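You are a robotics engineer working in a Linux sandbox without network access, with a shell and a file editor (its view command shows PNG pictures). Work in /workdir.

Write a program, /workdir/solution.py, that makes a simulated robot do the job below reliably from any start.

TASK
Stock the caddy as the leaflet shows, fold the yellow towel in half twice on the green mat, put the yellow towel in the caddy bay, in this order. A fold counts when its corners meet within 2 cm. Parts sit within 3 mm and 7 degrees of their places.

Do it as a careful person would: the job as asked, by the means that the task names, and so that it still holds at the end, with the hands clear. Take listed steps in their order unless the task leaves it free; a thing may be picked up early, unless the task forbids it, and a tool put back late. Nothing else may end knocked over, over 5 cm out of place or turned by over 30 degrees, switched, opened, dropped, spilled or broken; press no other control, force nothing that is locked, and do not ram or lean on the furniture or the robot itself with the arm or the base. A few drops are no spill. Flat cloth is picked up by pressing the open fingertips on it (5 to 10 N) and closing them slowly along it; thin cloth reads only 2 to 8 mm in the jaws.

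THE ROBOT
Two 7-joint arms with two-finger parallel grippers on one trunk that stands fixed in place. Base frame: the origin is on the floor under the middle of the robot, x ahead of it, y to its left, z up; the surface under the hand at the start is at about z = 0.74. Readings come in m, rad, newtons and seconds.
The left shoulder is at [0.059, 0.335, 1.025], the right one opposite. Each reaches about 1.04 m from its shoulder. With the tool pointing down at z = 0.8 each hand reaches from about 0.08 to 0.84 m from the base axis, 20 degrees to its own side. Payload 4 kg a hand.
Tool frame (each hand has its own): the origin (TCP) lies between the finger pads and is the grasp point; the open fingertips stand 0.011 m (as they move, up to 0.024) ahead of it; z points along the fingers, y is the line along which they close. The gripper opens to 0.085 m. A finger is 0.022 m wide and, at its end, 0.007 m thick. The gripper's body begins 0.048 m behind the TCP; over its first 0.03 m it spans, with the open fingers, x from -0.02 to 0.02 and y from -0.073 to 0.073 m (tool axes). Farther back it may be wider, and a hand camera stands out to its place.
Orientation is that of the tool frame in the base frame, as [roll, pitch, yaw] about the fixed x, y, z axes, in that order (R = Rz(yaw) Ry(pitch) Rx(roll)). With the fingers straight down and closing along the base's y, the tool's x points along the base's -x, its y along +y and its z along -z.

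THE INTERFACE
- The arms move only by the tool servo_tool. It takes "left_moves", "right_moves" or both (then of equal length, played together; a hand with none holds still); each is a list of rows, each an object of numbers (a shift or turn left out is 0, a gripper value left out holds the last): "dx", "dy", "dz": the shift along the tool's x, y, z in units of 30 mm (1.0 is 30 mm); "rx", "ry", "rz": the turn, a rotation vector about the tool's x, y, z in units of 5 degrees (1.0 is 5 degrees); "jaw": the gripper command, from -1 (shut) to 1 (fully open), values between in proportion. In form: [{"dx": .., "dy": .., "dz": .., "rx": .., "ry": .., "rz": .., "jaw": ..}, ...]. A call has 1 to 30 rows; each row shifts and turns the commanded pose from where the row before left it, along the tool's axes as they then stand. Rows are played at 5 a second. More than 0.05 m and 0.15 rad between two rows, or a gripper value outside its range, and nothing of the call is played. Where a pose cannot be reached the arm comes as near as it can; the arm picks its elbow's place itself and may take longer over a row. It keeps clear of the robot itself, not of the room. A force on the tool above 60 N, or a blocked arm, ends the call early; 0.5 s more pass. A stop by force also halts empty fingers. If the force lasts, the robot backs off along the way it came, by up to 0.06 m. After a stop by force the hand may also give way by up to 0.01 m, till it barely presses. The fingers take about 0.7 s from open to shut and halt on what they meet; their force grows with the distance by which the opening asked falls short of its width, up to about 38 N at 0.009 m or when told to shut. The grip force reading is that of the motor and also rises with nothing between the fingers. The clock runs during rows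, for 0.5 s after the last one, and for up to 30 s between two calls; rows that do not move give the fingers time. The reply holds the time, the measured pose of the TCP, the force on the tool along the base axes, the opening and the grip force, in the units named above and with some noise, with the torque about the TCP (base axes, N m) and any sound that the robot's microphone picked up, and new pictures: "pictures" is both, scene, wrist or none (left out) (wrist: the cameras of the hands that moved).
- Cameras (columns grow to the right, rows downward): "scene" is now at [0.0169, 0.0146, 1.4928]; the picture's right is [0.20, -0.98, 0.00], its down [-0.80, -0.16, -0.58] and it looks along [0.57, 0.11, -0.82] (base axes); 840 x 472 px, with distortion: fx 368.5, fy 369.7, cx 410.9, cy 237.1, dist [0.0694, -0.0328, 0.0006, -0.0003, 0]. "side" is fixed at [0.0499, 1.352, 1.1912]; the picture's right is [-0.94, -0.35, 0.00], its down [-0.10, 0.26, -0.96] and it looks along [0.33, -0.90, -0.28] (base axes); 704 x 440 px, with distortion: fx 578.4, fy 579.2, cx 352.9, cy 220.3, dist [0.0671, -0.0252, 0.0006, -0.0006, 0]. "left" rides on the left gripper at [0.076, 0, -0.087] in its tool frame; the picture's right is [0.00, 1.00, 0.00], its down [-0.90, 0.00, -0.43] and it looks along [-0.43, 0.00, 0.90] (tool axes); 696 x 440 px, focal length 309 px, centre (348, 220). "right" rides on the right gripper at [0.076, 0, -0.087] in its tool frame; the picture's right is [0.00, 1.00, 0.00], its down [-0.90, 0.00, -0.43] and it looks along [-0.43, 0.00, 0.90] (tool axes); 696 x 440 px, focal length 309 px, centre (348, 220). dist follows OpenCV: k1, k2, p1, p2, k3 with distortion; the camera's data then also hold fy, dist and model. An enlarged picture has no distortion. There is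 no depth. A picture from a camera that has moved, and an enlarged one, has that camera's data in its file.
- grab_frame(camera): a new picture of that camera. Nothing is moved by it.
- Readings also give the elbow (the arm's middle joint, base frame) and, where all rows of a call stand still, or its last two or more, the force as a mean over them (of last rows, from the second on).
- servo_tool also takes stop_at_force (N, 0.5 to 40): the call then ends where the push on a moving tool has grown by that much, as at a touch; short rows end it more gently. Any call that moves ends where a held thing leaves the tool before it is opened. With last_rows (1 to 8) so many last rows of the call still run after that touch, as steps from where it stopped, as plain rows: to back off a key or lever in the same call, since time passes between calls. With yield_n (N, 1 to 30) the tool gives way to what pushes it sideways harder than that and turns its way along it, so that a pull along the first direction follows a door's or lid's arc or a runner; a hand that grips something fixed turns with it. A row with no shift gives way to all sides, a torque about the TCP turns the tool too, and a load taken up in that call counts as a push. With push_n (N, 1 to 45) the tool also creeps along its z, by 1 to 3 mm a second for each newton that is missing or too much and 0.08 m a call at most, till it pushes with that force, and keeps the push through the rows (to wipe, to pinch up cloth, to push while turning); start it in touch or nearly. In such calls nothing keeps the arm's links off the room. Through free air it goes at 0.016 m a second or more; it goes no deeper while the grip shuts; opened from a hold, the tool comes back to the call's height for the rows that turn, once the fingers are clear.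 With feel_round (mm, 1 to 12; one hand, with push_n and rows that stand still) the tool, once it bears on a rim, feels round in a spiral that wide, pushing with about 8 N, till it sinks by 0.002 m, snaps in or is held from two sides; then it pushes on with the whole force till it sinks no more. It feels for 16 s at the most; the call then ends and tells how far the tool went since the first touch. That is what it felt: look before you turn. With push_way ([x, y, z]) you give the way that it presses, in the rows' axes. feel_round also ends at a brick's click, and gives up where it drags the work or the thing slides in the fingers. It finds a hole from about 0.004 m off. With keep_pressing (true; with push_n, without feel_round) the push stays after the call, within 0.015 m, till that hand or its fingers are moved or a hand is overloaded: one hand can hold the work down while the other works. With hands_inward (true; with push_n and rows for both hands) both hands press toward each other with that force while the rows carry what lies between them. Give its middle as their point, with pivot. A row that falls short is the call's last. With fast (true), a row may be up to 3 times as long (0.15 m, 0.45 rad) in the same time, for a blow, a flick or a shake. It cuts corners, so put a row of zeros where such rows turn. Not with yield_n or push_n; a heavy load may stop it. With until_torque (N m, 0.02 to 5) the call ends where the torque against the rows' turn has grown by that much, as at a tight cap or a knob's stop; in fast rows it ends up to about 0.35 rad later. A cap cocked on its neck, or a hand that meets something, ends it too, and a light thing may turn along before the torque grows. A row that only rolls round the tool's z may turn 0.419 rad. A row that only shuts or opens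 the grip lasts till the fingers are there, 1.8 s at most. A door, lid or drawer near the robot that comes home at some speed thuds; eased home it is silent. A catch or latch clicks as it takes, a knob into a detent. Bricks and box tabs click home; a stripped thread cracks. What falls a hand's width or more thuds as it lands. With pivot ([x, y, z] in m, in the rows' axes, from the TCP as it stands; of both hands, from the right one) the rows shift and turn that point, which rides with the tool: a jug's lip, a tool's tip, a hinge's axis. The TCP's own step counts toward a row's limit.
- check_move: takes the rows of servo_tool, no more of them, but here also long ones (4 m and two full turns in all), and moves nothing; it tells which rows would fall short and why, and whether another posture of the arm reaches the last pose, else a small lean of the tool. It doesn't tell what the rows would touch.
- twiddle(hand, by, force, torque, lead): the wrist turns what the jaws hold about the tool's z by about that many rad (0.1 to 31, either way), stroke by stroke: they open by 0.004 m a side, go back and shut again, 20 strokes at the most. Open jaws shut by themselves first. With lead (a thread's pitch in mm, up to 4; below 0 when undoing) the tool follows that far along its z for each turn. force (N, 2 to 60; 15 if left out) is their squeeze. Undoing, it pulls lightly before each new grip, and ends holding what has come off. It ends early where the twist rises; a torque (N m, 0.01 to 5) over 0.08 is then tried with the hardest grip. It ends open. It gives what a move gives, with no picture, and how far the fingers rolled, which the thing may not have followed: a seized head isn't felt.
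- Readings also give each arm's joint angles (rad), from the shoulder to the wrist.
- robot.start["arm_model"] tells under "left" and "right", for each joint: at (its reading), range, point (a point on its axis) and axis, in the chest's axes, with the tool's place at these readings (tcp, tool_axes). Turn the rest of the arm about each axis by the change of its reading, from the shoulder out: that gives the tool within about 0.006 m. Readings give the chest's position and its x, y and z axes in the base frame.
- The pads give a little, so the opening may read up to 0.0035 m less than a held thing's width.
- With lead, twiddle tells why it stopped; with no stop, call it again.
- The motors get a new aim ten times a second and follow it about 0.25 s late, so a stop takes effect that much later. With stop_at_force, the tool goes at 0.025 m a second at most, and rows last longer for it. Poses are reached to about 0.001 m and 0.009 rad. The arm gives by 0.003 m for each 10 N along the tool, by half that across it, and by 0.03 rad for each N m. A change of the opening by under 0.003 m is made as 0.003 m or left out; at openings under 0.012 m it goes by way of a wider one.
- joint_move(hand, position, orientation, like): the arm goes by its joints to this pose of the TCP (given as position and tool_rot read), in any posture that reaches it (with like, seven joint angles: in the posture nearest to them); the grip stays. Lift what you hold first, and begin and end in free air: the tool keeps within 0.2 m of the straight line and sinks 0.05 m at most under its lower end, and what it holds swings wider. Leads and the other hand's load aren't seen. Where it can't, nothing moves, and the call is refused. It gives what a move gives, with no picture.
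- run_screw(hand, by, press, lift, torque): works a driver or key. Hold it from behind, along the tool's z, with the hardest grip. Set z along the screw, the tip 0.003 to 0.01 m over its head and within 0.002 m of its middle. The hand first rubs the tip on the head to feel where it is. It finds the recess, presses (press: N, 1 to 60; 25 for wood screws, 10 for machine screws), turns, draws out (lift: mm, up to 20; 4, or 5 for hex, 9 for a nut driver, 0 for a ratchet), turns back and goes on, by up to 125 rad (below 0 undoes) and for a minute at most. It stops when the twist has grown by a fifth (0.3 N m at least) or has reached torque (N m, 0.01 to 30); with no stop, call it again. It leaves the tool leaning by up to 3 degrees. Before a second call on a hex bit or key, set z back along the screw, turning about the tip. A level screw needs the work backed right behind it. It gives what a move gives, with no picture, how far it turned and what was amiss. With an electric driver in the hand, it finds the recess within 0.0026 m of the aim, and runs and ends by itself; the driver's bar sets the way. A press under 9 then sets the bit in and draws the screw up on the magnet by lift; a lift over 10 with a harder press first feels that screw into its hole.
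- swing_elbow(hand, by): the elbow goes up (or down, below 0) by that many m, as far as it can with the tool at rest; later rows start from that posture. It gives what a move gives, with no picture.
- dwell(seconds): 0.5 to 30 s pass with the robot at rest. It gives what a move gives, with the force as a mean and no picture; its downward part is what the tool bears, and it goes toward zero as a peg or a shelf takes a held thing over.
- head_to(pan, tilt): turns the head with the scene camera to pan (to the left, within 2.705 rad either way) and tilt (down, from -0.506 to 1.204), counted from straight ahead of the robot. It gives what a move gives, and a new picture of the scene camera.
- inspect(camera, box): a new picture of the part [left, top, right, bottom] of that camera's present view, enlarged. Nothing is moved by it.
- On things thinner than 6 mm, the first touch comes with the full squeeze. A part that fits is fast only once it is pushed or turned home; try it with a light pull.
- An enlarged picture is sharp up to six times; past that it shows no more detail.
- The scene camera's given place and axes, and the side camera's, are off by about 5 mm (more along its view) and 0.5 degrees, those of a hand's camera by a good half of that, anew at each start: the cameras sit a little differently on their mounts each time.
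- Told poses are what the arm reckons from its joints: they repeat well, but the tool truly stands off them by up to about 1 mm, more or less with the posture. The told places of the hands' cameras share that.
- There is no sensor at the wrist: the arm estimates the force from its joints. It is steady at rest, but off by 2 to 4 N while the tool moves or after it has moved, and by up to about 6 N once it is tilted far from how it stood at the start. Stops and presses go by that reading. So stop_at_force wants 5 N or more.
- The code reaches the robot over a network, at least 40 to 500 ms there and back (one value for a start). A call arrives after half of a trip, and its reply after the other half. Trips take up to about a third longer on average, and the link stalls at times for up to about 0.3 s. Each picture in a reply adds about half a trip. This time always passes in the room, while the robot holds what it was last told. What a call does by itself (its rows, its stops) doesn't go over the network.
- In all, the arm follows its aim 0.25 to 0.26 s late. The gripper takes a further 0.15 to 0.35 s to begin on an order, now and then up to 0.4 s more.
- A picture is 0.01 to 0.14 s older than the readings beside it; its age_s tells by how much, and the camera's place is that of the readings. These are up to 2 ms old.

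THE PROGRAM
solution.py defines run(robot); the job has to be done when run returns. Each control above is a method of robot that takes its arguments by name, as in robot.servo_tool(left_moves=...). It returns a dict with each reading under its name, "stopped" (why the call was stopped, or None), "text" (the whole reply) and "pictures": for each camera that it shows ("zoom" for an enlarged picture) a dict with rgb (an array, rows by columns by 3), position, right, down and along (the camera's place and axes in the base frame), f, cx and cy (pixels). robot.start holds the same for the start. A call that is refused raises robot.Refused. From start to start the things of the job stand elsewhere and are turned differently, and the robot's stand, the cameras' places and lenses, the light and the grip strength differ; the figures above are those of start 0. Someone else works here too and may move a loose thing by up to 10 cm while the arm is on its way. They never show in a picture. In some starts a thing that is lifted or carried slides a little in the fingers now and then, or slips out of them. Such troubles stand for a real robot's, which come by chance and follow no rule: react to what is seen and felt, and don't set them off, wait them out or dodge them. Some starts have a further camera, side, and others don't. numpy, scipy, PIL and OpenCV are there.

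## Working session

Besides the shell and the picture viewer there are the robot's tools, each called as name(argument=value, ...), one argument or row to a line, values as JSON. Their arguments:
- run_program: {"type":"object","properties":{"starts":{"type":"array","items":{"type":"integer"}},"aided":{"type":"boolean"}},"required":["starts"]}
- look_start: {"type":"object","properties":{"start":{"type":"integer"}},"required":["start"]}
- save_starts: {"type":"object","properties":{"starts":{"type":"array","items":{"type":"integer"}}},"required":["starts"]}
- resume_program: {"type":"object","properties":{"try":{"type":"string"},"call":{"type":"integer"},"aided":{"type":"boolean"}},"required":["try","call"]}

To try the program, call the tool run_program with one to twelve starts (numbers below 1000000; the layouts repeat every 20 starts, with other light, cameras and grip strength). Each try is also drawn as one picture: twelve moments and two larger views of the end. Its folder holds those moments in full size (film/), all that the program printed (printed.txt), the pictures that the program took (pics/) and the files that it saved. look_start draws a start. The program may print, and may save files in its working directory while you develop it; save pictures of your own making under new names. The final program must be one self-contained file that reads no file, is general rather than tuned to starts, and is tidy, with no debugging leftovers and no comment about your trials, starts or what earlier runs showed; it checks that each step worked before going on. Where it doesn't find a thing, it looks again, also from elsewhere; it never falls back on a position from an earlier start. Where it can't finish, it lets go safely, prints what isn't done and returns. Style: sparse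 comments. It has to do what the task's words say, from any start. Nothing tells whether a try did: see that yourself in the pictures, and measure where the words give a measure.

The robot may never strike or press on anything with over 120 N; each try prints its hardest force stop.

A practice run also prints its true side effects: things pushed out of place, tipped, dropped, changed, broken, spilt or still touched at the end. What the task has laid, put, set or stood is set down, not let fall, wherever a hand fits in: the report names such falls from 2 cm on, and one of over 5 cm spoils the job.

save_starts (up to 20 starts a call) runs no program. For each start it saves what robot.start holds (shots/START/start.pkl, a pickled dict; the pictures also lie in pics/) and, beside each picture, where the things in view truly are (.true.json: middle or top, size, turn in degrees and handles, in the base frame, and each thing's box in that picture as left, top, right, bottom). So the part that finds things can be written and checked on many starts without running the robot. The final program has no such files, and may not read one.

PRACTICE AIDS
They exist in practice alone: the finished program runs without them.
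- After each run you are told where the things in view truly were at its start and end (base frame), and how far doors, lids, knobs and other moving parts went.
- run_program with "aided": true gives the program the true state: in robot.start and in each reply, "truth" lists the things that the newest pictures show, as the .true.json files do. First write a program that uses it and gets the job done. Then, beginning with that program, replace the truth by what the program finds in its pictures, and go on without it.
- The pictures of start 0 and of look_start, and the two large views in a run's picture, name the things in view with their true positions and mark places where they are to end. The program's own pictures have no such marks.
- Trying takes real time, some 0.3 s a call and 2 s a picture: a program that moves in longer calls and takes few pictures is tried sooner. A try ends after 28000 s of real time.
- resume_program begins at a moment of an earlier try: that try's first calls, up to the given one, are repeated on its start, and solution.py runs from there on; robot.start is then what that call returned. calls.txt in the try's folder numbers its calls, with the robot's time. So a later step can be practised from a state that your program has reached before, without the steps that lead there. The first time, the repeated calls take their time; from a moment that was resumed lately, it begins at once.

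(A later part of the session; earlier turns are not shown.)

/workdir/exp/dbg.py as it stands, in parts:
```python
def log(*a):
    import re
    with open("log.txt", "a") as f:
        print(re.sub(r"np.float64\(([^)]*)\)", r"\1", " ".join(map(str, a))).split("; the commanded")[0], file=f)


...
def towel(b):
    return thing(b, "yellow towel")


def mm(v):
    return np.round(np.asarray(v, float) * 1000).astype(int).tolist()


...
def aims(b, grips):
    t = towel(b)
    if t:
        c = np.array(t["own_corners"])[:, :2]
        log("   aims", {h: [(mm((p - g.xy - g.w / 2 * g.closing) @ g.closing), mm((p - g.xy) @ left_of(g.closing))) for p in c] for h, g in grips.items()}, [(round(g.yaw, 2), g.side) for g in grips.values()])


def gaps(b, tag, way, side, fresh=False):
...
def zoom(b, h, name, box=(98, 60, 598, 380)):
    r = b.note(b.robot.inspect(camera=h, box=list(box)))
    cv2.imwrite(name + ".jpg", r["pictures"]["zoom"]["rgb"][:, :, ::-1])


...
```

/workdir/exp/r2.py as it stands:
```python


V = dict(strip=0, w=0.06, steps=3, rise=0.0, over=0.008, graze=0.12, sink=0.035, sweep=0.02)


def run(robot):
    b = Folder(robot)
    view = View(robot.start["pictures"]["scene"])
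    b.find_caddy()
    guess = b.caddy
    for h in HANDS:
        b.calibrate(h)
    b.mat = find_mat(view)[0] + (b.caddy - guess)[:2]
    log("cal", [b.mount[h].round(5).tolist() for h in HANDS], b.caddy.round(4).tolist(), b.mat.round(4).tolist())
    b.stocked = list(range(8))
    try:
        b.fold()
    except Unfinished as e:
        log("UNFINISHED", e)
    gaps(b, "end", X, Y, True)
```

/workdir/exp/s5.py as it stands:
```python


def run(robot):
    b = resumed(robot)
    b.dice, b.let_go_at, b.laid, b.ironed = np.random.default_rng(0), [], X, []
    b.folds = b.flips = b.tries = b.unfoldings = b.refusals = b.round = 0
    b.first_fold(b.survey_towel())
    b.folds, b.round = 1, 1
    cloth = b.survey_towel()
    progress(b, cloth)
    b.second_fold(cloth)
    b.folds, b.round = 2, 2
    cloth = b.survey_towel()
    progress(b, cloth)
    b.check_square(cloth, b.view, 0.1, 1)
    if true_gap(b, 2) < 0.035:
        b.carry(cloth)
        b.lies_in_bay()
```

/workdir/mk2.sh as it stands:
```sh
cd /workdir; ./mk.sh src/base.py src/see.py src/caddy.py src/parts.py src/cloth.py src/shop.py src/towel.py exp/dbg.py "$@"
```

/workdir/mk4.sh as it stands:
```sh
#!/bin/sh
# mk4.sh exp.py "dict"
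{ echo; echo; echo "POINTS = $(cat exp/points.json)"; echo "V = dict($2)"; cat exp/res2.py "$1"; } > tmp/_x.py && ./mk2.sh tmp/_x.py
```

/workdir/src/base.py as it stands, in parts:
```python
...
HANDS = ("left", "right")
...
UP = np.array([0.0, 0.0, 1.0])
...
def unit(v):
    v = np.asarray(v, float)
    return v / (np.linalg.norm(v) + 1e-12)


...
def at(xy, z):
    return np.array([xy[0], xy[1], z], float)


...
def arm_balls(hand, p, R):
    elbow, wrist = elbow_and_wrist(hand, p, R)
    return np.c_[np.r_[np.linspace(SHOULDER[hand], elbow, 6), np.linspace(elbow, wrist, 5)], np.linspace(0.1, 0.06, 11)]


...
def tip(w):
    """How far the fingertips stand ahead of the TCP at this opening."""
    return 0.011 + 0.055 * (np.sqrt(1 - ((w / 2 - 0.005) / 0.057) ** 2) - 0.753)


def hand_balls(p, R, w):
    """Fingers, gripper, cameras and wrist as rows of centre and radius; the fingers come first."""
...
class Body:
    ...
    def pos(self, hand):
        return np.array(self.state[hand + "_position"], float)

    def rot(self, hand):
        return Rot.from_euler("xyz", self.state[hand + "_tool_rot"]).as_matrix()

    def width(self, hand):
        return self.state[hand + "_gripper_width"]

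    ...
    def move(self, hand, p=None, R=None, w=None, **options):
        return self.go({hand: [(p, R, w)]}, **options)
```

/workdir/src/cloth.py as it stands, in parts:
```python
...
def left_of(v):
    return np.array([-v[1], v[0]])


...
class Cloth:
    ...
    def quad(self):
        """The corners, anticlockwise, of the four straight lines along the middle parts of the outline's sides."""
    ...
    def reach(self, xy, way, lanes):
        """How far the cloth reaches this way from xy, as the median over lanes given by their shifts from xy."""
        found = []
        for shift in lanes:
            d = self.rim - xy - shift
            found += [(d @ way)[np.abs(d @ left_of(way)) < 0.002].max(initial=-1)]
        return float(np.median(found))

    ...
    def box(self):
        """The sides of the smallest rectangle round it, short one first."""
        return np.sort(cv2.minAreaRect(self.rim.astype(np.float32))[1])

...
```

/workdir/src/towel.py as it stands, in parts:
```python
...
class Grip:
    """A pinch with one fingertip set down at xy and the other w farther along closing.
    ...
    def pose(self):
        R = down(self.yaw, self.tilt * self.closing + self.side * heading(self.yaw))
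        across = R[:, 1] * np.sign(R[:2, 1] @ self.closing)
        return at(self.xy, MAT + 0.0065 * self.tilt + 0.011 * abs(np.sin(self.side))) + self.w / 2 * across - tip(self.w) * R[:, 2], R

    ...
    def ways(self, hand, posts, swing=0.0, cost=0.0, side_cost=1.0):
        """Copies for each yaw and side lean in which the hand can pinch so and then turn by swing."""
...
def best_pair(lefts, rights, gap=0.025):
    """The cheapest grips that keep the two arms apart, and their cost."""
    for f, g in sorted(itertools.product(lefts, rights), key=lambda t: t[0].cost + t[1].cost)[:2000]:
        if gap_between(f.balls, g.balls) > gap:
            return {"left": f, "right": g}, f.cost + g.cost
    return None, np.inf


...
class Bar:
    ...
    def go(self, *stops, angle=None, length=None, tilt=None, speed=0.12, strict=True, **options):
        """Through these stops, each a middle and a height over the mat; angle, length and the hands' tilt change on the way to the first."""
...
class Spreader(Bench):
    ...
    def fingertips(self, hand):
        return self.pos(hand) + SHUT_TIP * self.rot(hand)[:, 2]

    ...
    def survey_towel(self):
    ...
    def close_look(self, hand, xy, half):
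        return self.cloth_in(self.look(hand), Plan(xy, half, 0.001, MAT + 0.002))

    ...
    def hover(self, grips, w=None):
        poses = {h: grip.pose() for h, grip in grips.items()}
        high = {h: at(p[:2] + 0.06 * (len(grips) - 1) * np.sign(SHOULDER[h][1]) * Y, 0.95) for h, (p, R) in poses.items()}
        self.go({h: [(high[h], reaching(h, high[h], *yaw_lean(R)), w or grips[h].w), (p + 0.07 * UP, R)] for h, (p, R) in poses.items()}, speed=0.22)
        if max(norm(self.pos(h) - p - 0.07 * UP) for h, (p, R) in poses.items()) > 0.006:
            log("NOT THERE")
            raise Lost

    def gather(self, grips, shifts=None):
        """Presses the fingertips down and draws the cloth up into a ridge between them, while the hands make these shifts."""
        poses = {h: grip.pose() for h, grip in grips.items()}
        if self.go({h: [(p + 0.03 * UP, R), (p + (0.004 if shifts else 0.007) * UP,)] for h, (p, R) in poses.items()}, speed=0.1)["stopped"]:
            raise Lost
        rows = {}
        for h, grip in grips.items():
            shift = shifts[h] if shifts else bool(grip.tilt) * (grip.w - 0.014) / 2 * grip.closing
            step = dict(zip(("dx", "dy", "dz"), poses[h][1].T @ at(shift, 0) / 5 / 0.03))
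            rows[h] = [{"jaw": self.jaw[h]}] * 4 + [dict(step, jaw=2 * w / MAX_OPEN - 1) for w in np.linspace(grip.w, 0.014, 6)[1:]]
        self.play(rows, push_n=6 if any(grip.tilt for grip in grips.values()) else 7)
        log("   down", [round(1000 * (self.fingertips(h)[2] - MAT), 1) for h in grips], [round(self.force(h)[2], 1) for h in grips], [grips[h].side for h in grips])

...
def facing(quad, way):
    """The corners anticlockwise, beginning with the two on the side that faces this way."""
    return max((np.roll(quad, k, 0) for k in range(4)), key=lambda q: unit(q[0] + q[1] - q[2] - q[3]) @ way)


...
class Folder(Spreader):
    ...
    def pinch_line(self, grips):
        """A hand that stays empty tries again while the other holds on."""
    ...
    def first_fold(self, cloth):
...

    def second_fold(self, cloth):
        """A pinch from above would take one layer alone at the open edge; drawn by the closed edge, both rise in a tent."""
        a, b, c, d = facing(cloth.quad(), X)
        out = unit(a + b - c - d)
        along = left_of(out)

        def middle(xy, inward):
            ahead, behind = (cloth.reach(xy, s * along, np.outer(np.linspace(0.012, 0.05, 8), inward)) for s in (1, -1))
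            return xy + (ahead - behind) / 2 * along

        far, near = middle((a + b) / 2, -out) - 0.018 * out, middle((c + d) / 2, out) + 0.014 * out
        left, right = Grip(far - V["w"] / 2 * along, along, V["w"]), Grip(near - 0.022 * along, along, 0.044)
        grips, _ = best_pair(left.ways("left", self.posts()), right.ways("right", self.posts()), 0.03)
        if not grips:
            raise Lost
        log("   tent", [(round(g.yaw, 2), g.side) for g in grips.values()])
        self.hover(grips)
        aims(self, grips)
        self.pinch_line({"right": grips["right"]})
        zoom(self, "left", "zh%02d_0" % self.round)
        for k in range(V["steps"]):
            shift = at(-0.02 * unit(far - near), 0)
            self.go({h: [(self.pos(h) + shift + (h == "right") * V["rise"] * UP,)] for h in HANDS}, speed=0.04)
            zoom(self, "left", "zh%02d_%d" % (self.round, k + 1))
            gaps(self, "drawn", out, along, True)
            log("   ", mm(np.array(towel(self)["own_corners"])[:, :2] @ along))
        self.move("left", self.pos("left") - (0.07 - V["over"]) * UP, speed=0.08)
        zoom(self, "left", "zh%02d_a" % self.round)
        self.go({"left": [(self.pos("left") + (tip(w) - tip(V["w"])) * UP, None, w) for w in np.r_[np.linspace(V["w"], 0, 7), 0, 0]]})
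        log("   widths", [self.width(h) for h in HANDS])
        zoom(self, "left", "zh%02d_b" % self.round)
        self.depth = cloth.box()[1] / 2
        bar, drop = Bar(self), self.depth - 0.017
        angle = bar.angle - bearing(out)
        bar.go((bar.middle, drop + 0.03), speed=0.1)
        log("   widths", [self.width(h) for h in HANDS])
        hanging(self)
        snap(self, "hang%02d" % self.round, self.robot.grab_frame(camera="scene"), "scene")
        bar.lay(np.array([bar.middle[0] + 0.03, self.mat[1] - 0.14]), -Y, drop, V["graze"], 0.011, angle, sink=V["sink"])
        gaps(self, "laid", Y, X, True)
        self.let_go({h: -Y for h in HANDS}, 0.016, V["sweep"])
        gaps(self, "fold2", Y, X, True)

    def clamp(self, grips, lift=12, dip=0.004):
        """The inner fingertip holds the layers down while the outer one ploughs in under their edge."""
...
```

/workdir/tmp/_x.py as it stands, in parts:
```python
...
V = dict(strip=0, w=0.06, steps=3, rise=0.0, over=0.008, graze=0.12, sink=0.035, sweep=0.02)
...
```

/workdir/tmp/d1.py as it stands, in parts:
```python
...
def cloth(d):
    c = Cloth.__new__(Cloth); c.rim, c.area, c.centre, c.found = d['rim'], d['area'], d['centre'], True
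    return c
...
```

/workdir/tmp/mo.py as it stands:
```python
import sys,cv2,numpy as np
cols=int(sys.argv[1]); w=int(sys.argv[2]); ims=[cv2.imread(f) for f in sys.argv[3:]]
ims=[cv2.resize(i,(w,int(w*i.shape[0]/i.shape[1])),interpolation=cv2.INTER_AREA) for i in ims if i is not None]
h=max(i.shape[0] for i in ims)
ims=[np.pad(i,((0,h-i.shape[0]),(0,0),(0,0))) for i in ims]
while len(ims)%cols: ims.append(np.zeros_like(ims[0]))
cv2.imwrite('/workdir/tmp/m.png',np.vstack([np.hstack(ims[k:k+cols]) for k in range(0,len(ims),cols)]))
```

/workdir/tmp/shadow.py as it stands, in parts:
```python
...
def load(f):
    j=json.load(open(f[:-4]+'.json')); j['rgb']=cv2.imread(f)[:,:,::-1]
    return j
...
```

View /workdir/tmp/m.png

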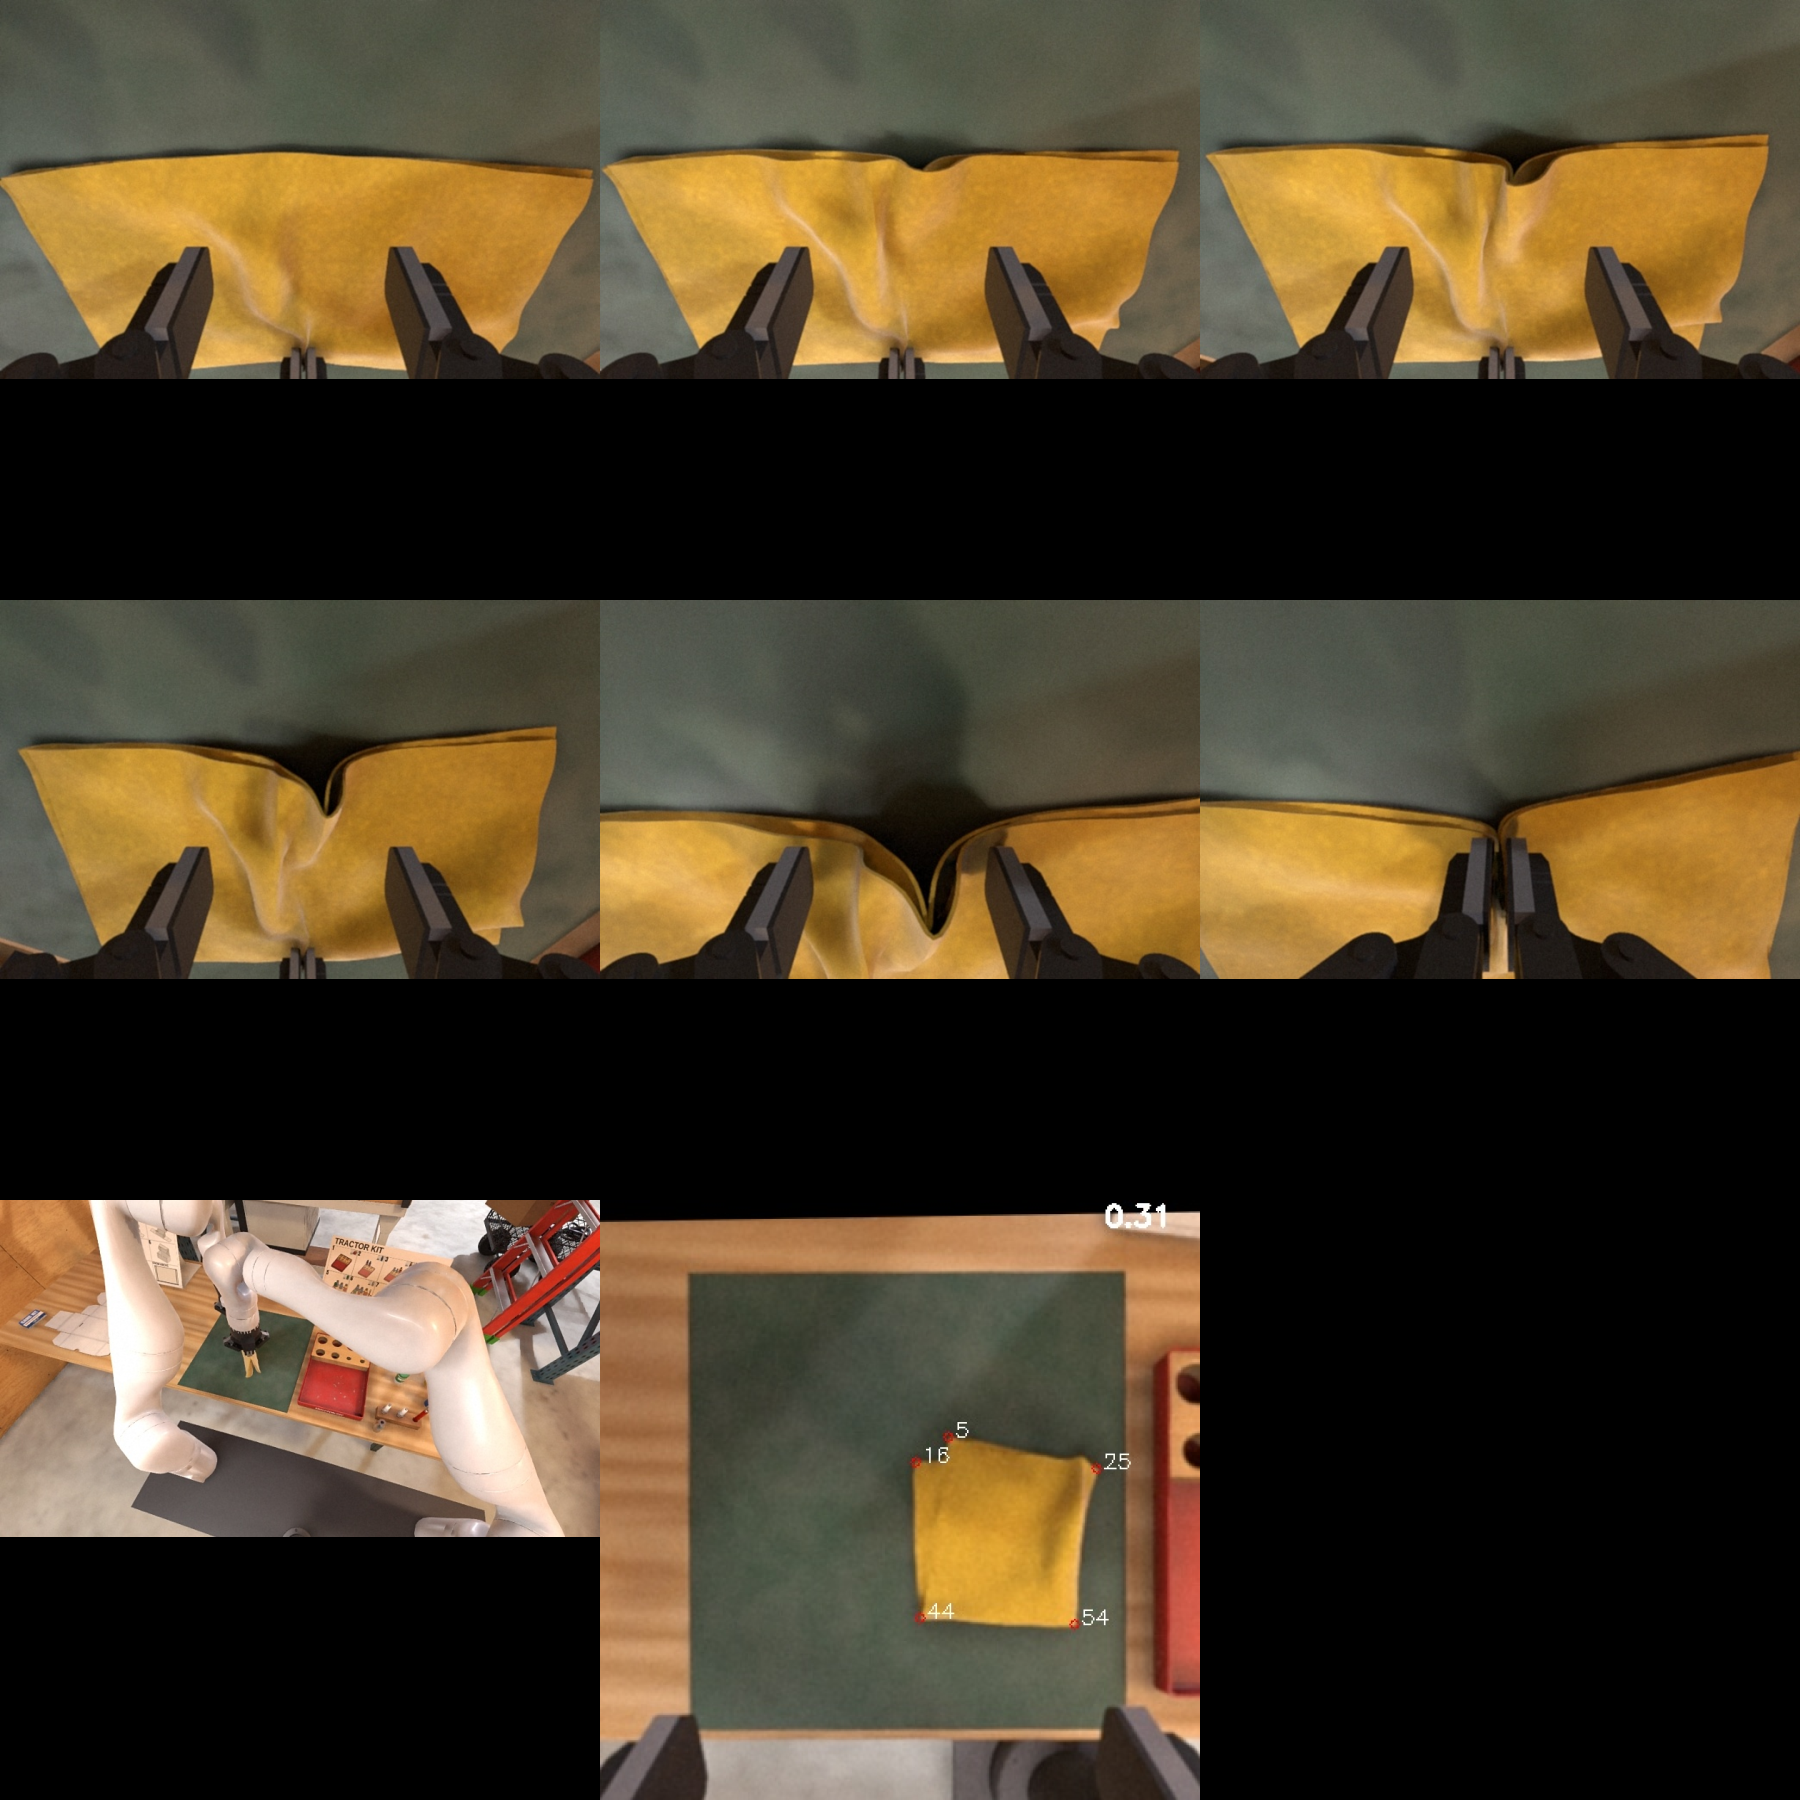

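```bash
cd /workdir && cat exp/res2.py; cat exp/points.json | cut -c1-600; sed -n '86,96p' runs/084_start7/calls.txt
```

```text
def resumed(robot):
    b = Folder(robot)
    key = min(POINTS, key=lambda k: abs(POINTS[k][0] - robot.start["clock"]))
    m, c, mat = POINTS[key][1]
    b.key = key
    b.mount, b.caddy, b.mat = {h: np.array(x) for h, x in zip(HANDS, m)}, np.array(c), np.array(mat)
    log("cal", m, c, mat)
    log("from", key)
    b.stocked = list(range(8))
    b.dice, b.let_go_at, b.round, b.laid, b.ironed, b.flips = np.random.default_rng(0), [], 0, X, [], 0
    for h in HANDS:
        if b.width(h) < 0.012:
            b.jaw[h] = -1.0
    return b


def status(b, folds):
    cloth = b.survey_towel()
    short, stray = cloth.flaws()
    t = towel(b)
    log("===", b.round, b.state["clock"], "folds", folds, "area %.2f" % (cloth.area / AREA), "box", mm(cloth.box()), "short", mm(np.minimum(short, 1)), "stray", mm(stray), t["lies_open"], mm(t["own_corners"]))
    drawing("it%02d" % b.round, b.view, cloth)
    b.round += 1
    return cloth


def bay_picture(b):
    bay = at(placed(b.caddy, BAY), FLOOR)
    b.park("right")
    b.fly("left", *eye_pose("left", bay, outward("left", bay) + np.pi, 0.2, 0.0), MAX_OPEN)
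    cv2.imwrite("it99.jpg", b.look("left").sample(Plan(bay, 0.19, 0.001, 0.75).points)[::-1, ::-1, ::-1])
    gaps(b, "end", X, Y)
{"065_start5:69": [145.1, [[[0.00065, 0.00082, -0.00441, -0.00102, 0.00061, 0.00021], [0.00024, 0.00306, 0.00093, -0.00098, 0.00025, 9e-05]], [0.4752, -0.2095, 0.0008], [0.5032, 0.1345]]], "065_start7:74": [160.2, [[[0.00047, -0.00307, 0.00279, 0.00025, -4e-05, -7e-05], [-0.00021, 0.00065, 0.00094, 0.0, -0.0003, -0.0001]], [0.4749, -0.0097, -0.0009], [0.5029, 0.3423]]], "065_start10:129": [273.6, [[[-0.00029, -0.003, 0.0023, 0.00103, -0.00015, -5e-05], [0.00169, 0.00067, -0.00491, -0.00036, 0.00038, 2e-05]], [0.4252, -0.0608, -0.0002], [0.4532, 0.2912]]], "065_start11:101": [218.6, [[[-0.00097
86 193.1 s servo_tool
87 195.4 s servo_tool
88 197.8 s servo_tool
89 197.9 s grab_frame
90 203.0 s servo_tool
91 203.2 s grab_frame
92 208.7 s servo_tool
93 210.4 s servo_tool
94 215.0 s servo_tool
95 217.2 s servo_tool
96 217.4 s inspect
```

```bash
cd /workdir && python3 - <<'E'
import json
P=json.load(open('exp/points.json'))
P={k:v for k,v in P.items() if k in('065_start5:69','065_start7:74')}
P['084_start7:90']=[203.0,P['065_start7:74'][1]]
json.dump(P,open('exp/points.json','w'))
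s=open('src/towel.py').read()
s=s.replace('''        for k in range(V["steps"]):
            shift = at(-0.02 * unit(far - near), 0)
            self.go({h: [(self.pos(h) + shift + (h == "right") * V["rise"] * UP,)] for h in HANDS}, speed=0.04)
''','''        for k, (back, rise) in enumerate(V["steps"]):
            shift = at(-back * unit(far - near), 0)
            self.go({h: [(self.pos(h) + shift + (h == "right") * rise * UP,)] for h in HANDS}, speed=0.05)
''')
s=s.replace('''        self.move("left", self.pos("left") - (0.07 - V["over"]) * UP, speed=0.08)
''','''        close = self.close_look("left", self.pos("left"), 0.1)
        edge = close.reach(self.fingertips("left")[:2], out, np.outer((-0.06, -0.05, 0.05, 0.06), along))
        log("   edge", mm(edge))
        self.move("left", self.pos("left") + at((edge - 0.016) * out, V["over"] - 0.07), speed=0.08)
''')
open('src/towel.py','w').write(s)
t=open('exp/s5.py').read()
t=t.replace("    b.first_fold(b.survey_towel())\n","    if b.key.startswith('065'):\n        b.first_fold(b.survey_towel())\n")
open('exp/s5.py','w').write(t)
E
./mk4.sh exp/s5.py 'strip=0, w=0.06, steps=((0,0.04),(0.03,0),(0.03,0),(0.02,-0.02)), over=0.008, graze=0.12, sink=0.035, sweep=0.02'
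```

```text
(no output)
```

resume_program(
  try="084_start7",
  call=90,
  aided=true,
)

```text
start 7: the program ran to its end; ended at 249 s after 37 calls; force stops 0; side effects: none; picture: runs/085_start7/film.png
truly, at the start (base frame, m): mix oil bottle middle [0.442, -0.335, 0.789], turned -63.0 degrees; mix oil bottle middle [0.577, -0.186, 0.789], turned -117.0 degrees; fuel stabilizer bottle middle [0.526, -0.339, 0.796], turned -91.0 degrees; grease jar middle [0.51, -0.231, 0.769], turned -170.0 degrees; plug socket middle [0.308, -0.17, 0.771], turned 0.0 degrees; long spark plug middle [0.36, -0.182, 0.787], turned 0.0 degrees; long spark plug middle [0.36, -0.23, 0.787], turned 0.0 degrees; tire gauge middle [0.36, -0.278, 0.808], turned 0.0 degrees; yellow towel middle [0.529, 0.277, 0.76], its own corners [[0.533, 0.291, 0.743], [0.453, 0.226, 0.746], [0.455, 0.21, 0.757], [0.662, 0.313, 0.744]], 28% lying open; green mat top [0.5, 0.335, 0.742], turned -90.0 degrees; caddy bay top [0.419, -0.01, 0.744], turned -90.0 degrees; tractor caddy middle [0.475, -0.01, 0.757], turned -90.0 degrees; leaflet middle [0.828, -0.079, 0.873], turned -98.0 degrees
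truly, at the end (base frame, m): mix oil bottle middle [0.442, -0.335, 0.789], turned -63.0 degrees; mix oil bottle middle [0.577, -0.186, 0.789], turned -117.0 degrees; fuel stabilizer bottle middle [0.526, -0.339, 0.796], turned -91.0 degrees; grease jar middle [0.51, -0.231, 0.769], turned -170.0 degrees; plug socket middle [0.308, -0.17, 0.771], turned 0.0 degrees; long spark plug middle [0.36, -0.182, 0.787], turned 0.0 degrees; long spark plug middle [0.36, -0.23, 0.787], turned 0.0 degrees; tire gauge middle [0.36, -0.278, 0.808], turned 0.0 degrees; yellow towel middle [0.441, 0.258, 0.747], its own corners [[0.548, 0.286, 0.756], [0.498, 0.347, 0.746], [0.468, 0.373, 0.743], [0.542, 0.273, 0.746]], 32% lying open; green mat top [0.5, 0.335, 0.742], turned -90.0 degrees; caddy bay top [0.419, -0.01, 0.744], turned -90.0 degrees; tractor caddy middle [0.475, -0.01, 0.757], turned -90.0 degrees; leaflet middle [0.828, -0.079, 0.873], turned -98.0 degrees
```

```bash
cd /workdir; cut -c1-330 runs/085_start7/log.txt; python3 tmp/mo.py 3 600 runs/085_start7/zh*.jpg runs/085_start7/hang*.jpg runs/085_start7/it02.jpg
```

```text
cal [[0.00047, -0.00307, 0.00279, 0.00025, -4e-05, -7e-05], [-0.00021, 0.00065, 0.00094, 0.0, -0.0003, -0.0001]] [0.4749, -0.0097, -0.0009] [0.5029, 0.3423]
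from 084_start7:90
=== 1 203.9 folds 1 area 0.53 box [173, 306] short [6, 1, 1, 8] stray 6 0.51 [[474, 502, 748], [621, 244, 744], [621, 246, 743], [469, 502, 748]]
   gaps now [((2, 1), [-2, 0, 1]), ((0, 3), [0, -5, 0])]
   tent [(3.68, 0.1), (3.68, -0.15)]
   aims {'left': [(149, -11), (-148, -6), (-146, -7), (152, -7)], 'right': [(149, -146), (-148, -141), (-147, -142), (151, -142)]} [(3.68, 0.1), (3.68, -0.15)]
   down [3.3] [7.0] [-0.15]
   pinched line [0.0023]
   gaps drawn [((0, 3), [-3, 3, 0]), ((2, 1), [-4, 0, 2])]
    [185, -100, -99, 188]
   gaps drawn [((0, 3), [-2, 3, 1]), ((2, 1), [-5, -1, 2])]
    [168, -86, -86, 172]
   gaps drawn [((0, 3), [-2, 3, 1]), ((2, 1), [-5, -1, 2])]
    [151, -76, -74, 154]
   gaps drawn [((0, 3), [-2, 3, 0]), ((2, 1), [-6, 0, 2])]
    [141, -69, -69, 145]
   edge 28
   widths [0.0037, 0.0023]
   widths [0.0037, 0.0023]
   hanging [[474, 375, 76], [457, 322, 12], [449, 292, 1], [481, 365, 87]]
   gaps laid [((3, 0), [25, 1, 9]), ((2, 1), [-25, 31, 3])]
   gaps fold2 [((3, 0), [13, 6, 10]), ((2, 1), [-26, 30, 3])]
=== 2 248.3 folds 2 area 0.34 box [209, 210] short [17, 2, 3, 42] stray 27 0.32 [[548, 286, 756], [498, 347, 746], [468, 373, 743], [542, 273, 746]]
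   gaps now [((3, 0), [13, 6, 10]), ((2, 1), [-26, 30, 3])]
   square [209, 210] depth 32
   square top [3, -18] tips 42 all 54 tip [-5, -17]
```

View /workdir/tmp/m.png

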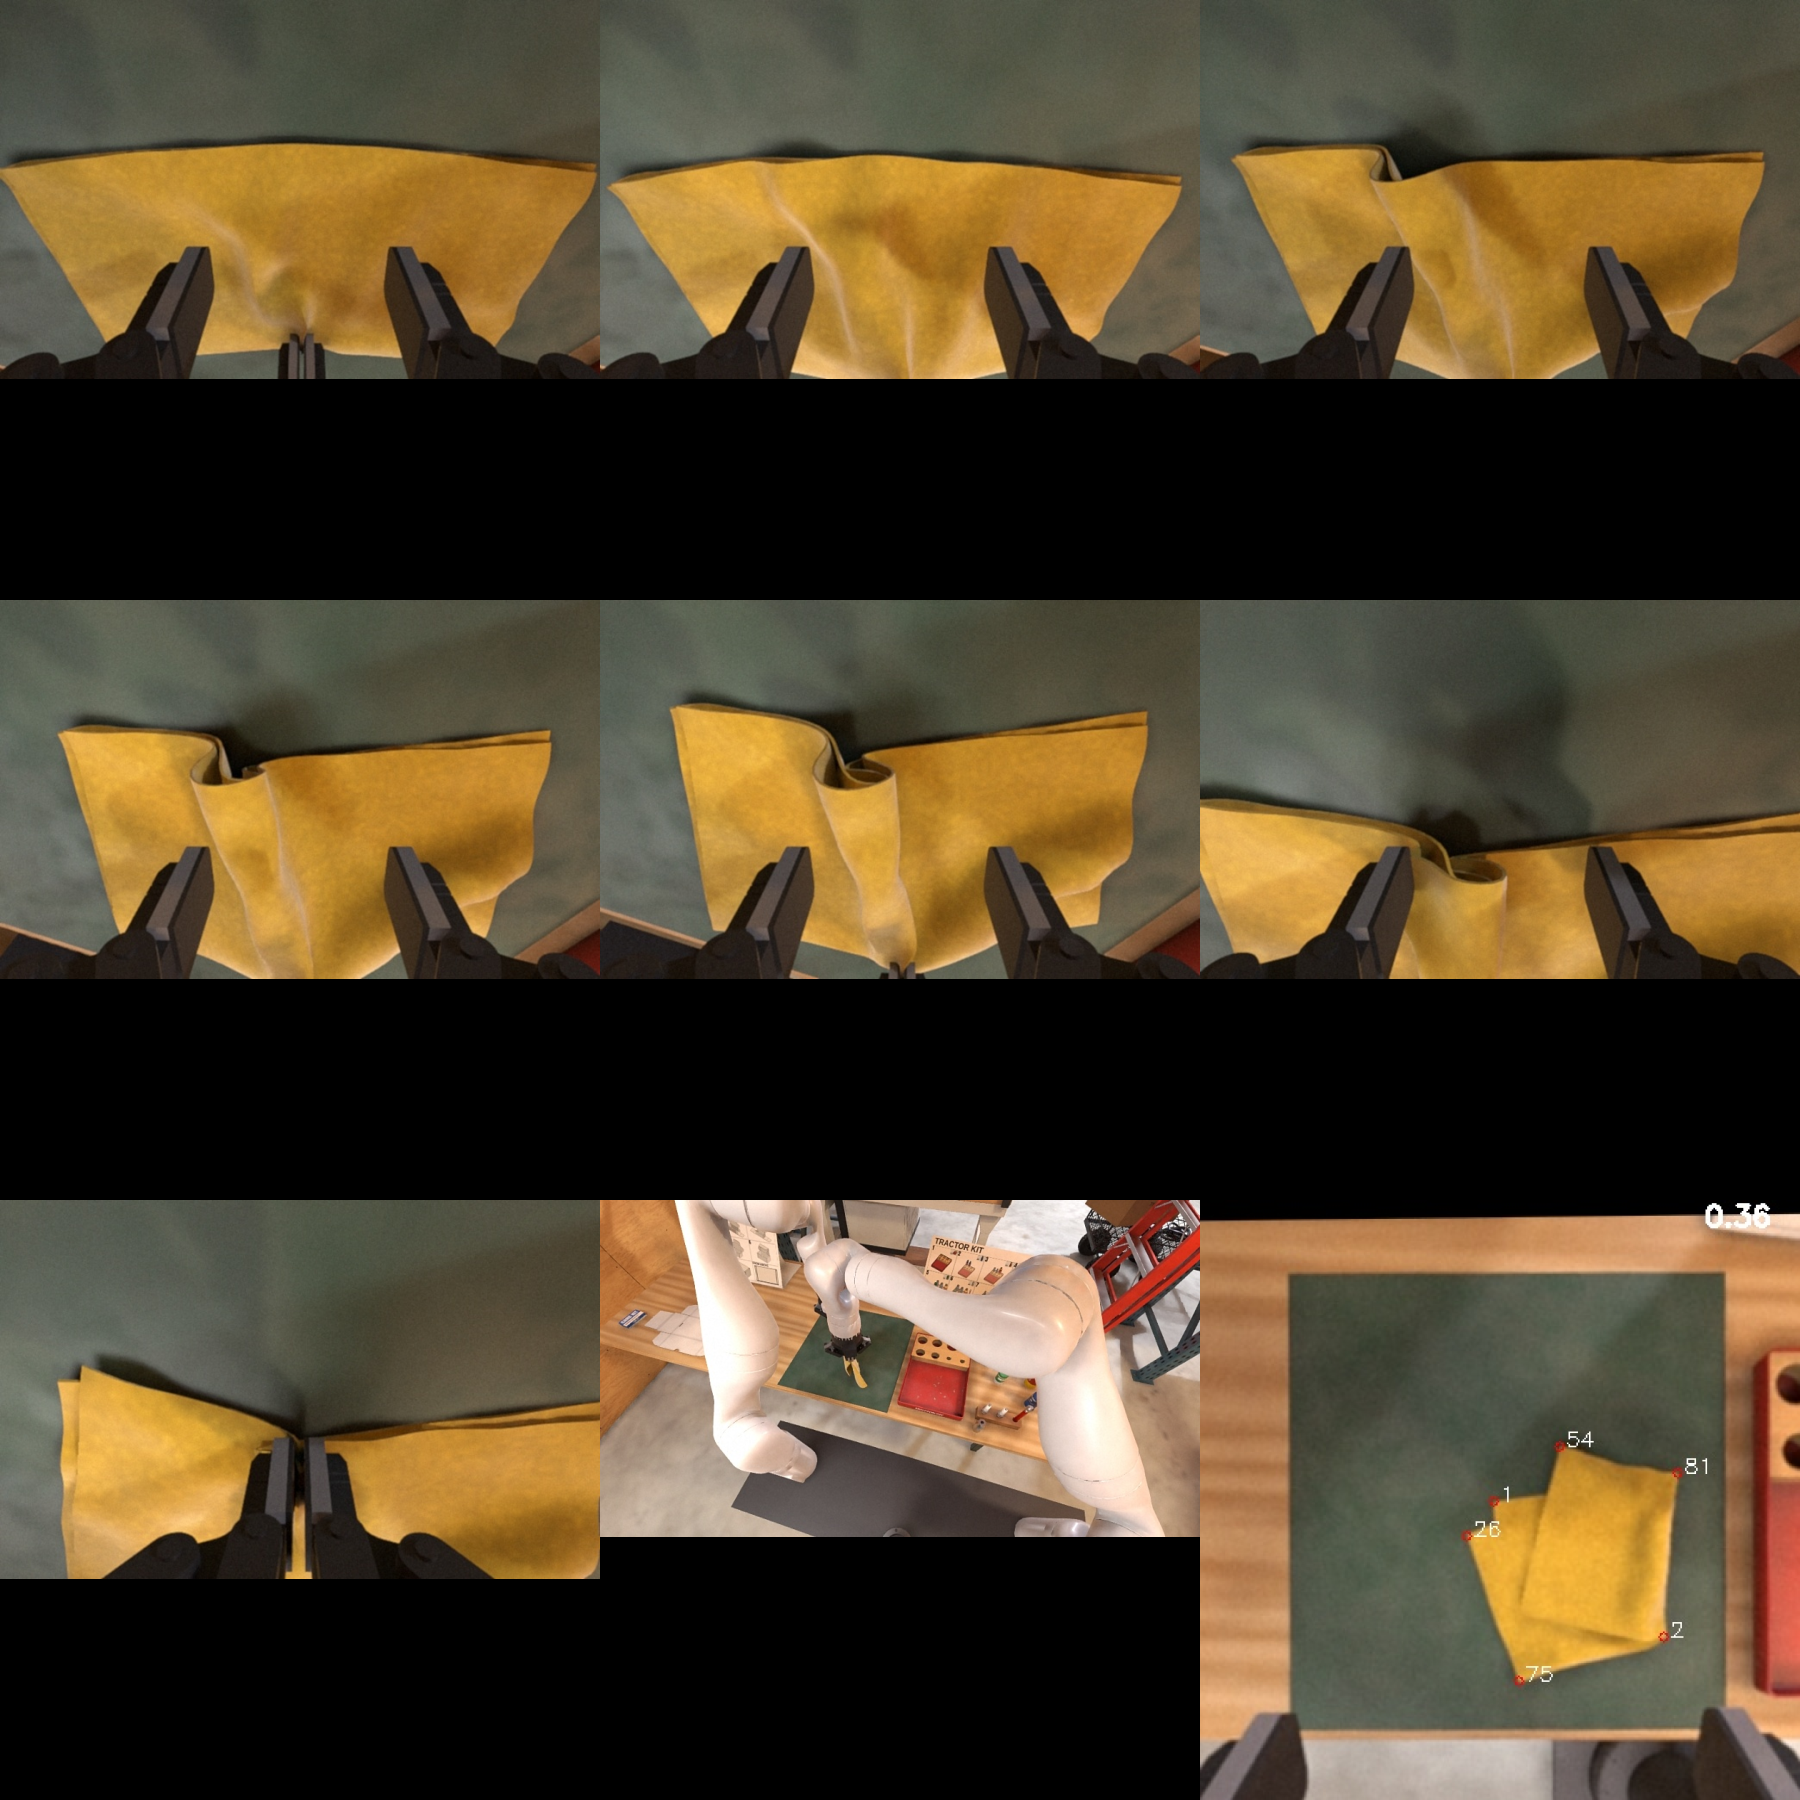

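```bash
cd /workdir && python3 - <<'E'
s=open('src/towel.py').read()
i=s.index('    def second_fold(self'); j=s.index('        self.depth = cloth.box()[1] / 2\n        bar, drop')
new='''    def second_fold(self, cloth):
        """A pinch from above would take one layer alone at the open edge; drawn by the closed edge, both rise in a tent."""
        a, b, c, d = facing(cloth.quad(), X)
        out = unit(a + b - c - d)
        along = left_of(out)

        def middle(xy, way):
            ahead, behind = (cloth.reach(xy, s * along, np.outer(np.linspace(0.012, 0.05, 8), -way)) for s in (1, -1))
            xy = xy + (ahead - behind) / 2 * along
            return xy + way * cloth.reach(xy, way, np.outer(np.linspace(-0.008, 0.008, 3), along))

        far, near = middle((a + b) / 2, out), middle((c + d) / 2, -out)
        back, posts = V["back"] * unit(near - far), self.posts()
        left = Grip(far - 0.018 * out - 0.022 * along, along, 0.044).ways("left", posts)
        grips, _ = best_pair(left, Grip(near - 0.006 * out, out, 0.03, 0.15).ways("right", posts), 0.03)
        if not grips:
            raise Lost
        log("   tent", [(round(g.yaw, 2), g.side) for g in grips.values()])
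        self.hover(grips)
        aims(self, grips)
        self.move("left", self.pos("left") - 0.04 * UP, speed=0.1)
        self.clamp({"right": grips["right"]}, 6, 0.0055)
        zoom(self, "left", "zh%02d_0" % self.round)
        self.gather({"left": grips["left"]}, to=0.044 - V["seed"])
        self.move("left", self.pos("left") + 0.007 * UP, speed=0.05)
        self.move("left", w=V["w"])
        zoom(self, "left", "zh%02d_1" % self.round)
        for k in range(2):
            self.go({h: [(self.pos(h) + at(back / 2, 0),)] for h in HANDS}, speed=0.04)
            zoom(self, "left", "zh%02d_%d" % (self.round, k + 2))
            gaps(self, "drawn", out, along, True)
            log("   ", mm(np.array(towel(self)["own_corners"])[:, :2] @ along))
        self.go({"left": [(self.pos("left") + (tip(w) - tip(V["w"])) * UP, None, w) for w in np.r_[np.linspace(V["w"], 0, 7), 0, 0]]})
        log("   widths", [self.width(h) for h in HANDS])
        zoom(self, "left", "zh%02d_b" % self.round)
        self.move("right", self.pos("right") - at(0.009 * out, 0), w=0.03)
        held = copy.copy(grips["left"])
        held.balls = np.r_[hand_balls(self.pos("left"), self.rot("left"), 0.0), arm_balls("left", self.pos("left"), self.rot("left"))]
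        grips, _ = best_pair([held], Grip(near + back + V["inset"] * out - 0.022 * along, along, 0.044).ways("right", posts), 0.03)
        if not grips:
            raise Lost
        log("   again", [(round(g.yaw, 2), g.side) for g in grips.values()])
        p, R = grips["right"].pose()
        self.go({"right": [(self.pos("right") + at(-0.015 * out, 0.03),), (p + at(-0.02 * out, 0.035), R, 0.044), (p + 0.03 * UP,)]}, speed=0.1)
        zoom(self, "right", "zh%02d_c" % self.round)
        self.pinch_line({"right": grips["right"]})
        zoom(self, "left", "zh%02d_d" % self.round, (0, 0, 696, 440))
'''
s=s[:i]+new+s[j:]
s=s.replace('''def gather(self, grips, shifts=None):
        """Presses the fingertips down and draws the cloth up into a ridge between them, while the hands make these shifts."""''','''def gather(self, grips, to=0.014):
        """Presses the fingertips down and draws the cloth up into a ridge between them."""''')
s=s.replace("(0.004 if shifts else 0.007)","0.007").replace("shift = shifts[h] if shifts else bool(grip.tilt) * (grip.w - 0.014) / 2 * grip.closing","shift = bool(grip.tilt) * (grip.w - to) / 2 * grip.closing").replace("np.linspace(grip.w, 0.014, 6)[1:]]\n        self.play","np.linspace(grip.w, to, 6)[1:]]\n        self.play")
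open('src/towel.py','w').write(s)
E
grep -n "def gather" -A14 src/towel.py
sed -i 's/^V = dict.*/V = dict(strip=0, w=0.05, back=0.045, seed=0.008, inset=0.016, graze=0.12, sink=0.035, sweep=0.02)/' exp/r2.py
./mk2.sh exp/r2.py && python3 tmp/fake4.py 7 1 10 0 5 2>&1 | awk 'NR%3==0 || !/gap/' | tail -40; grep -E "tent|again" tmp/f/log.txt | tail -20
```

```text
194:    def gather(self, grips, to=0.014):
195-        """Presses the fingertips down and draws the cloth up into a ridge between them."""
196-        poses = {h: grip.pose() for h, grip in grips.items()}
197-        if self.go({h: [(p + 0.03 * UP, R), (p + 0.007 * UP,)] for h, (p, R) in poses.items()}, speed=0.1)["stopped"]:
198-            raise Lost
199-        rows = {}
200-        for h, grip in grips.items():
201-            shift = bool(grip.tilt) * (grip.w - to) / 2 * grip.closing
202-            step = dict(zip(("dx", "dy", "dz"), poses[h][1].T @ at(shift, 0) / 5 / 0.03))
203-            rows[h] = [{"jaw": self.jaw[h]}] * 4 + [dict(step, jaw=2 * w / MAX_OPEN - 1) for w in np.linspace(grip.w, to, 6)[1:]]
204-        self.play(rows, push_n=6 if any(grip.tilt for grip in grips.values()) else 7)
205-        log("   down", [round(1000 * (self.fingertips(h)[2] - MAT), 1) for h in grips], [round(self.force(h)[2], 1) for h in grips], [grips[h].side for h in grips])
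206-
207-    def nip(self, grips):
208-        self.go({h: [(self.pos(h) + z / 1000 * UP, None, 0.0) for z in (1, 1.5, 2, 2.5, 3, 3.5, 4, 6, 12, 20, 28)] for h in grips})
7 [0.5   0.335]
    5 gap 0.179 -0.001 roll 1.03 [540, 361, 794] [411, 288, 839]
  done 10 9s
1 [0.65  0.235]
    6 gap 0.212 0.004 roll 0.63 [698, 254, 835] [517, 251, 837]
  done 10 10s
10 [0.45  0.285]
    0 gap 0.247 0.288 roll 2.91 [433, 149, 1071] [458, -287, 1078]
  done 10 9s
0 [0.6   0.335]
  done 10 9s
5 [0.5   0.135]
  done 10 9s
   tent [(3.65, 0.0), (-1.06, 0.0)]
   again [(3.65, 0.0), (3.65, -0.3)]
   tent [(3.65, 0.0), (-1.06, 0.0)]
   again [(3.65, 0.0), (3.65, -0.3)]
   tent [(3.44, 0.0), (-1.28, -0.2)]
   again [(3.44, 0.0), (3.44, -0.3)]
   tent [(3.44, 0.0), (-1.28, -0.2)]
   again [(3.44, 0.0), (3.44, -0.3)]
   tent [(3.58, 0.0), (-1.13, 0.0)]
   again [(3.58, 0.0), (3.58, -0.3)]
   tent [(3.58, 0.0), (-1.13, 0.0)]
   again [(3.58, 0.0), (3.58, -0.3)]
   tent [(3.6, 0.0), (-1.11, -0.15)]
   again [(3.6, 0.0), (3.6, -0.3)]
   tent [(3.6, 0.0), (-1.11, -0.15)]
   again [(3.6, 0.0), (3.6, -0.3)]
   tent [(3.34, 0.0), (-1.38, -0.05)]
   again [(3.34, 0.0), (0.19, 0.15)]
   tent [(3.34, 0.0), (-1.38, -0.05)]
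   again [(3.34, 0.0), (0.19, 0.15)]
```

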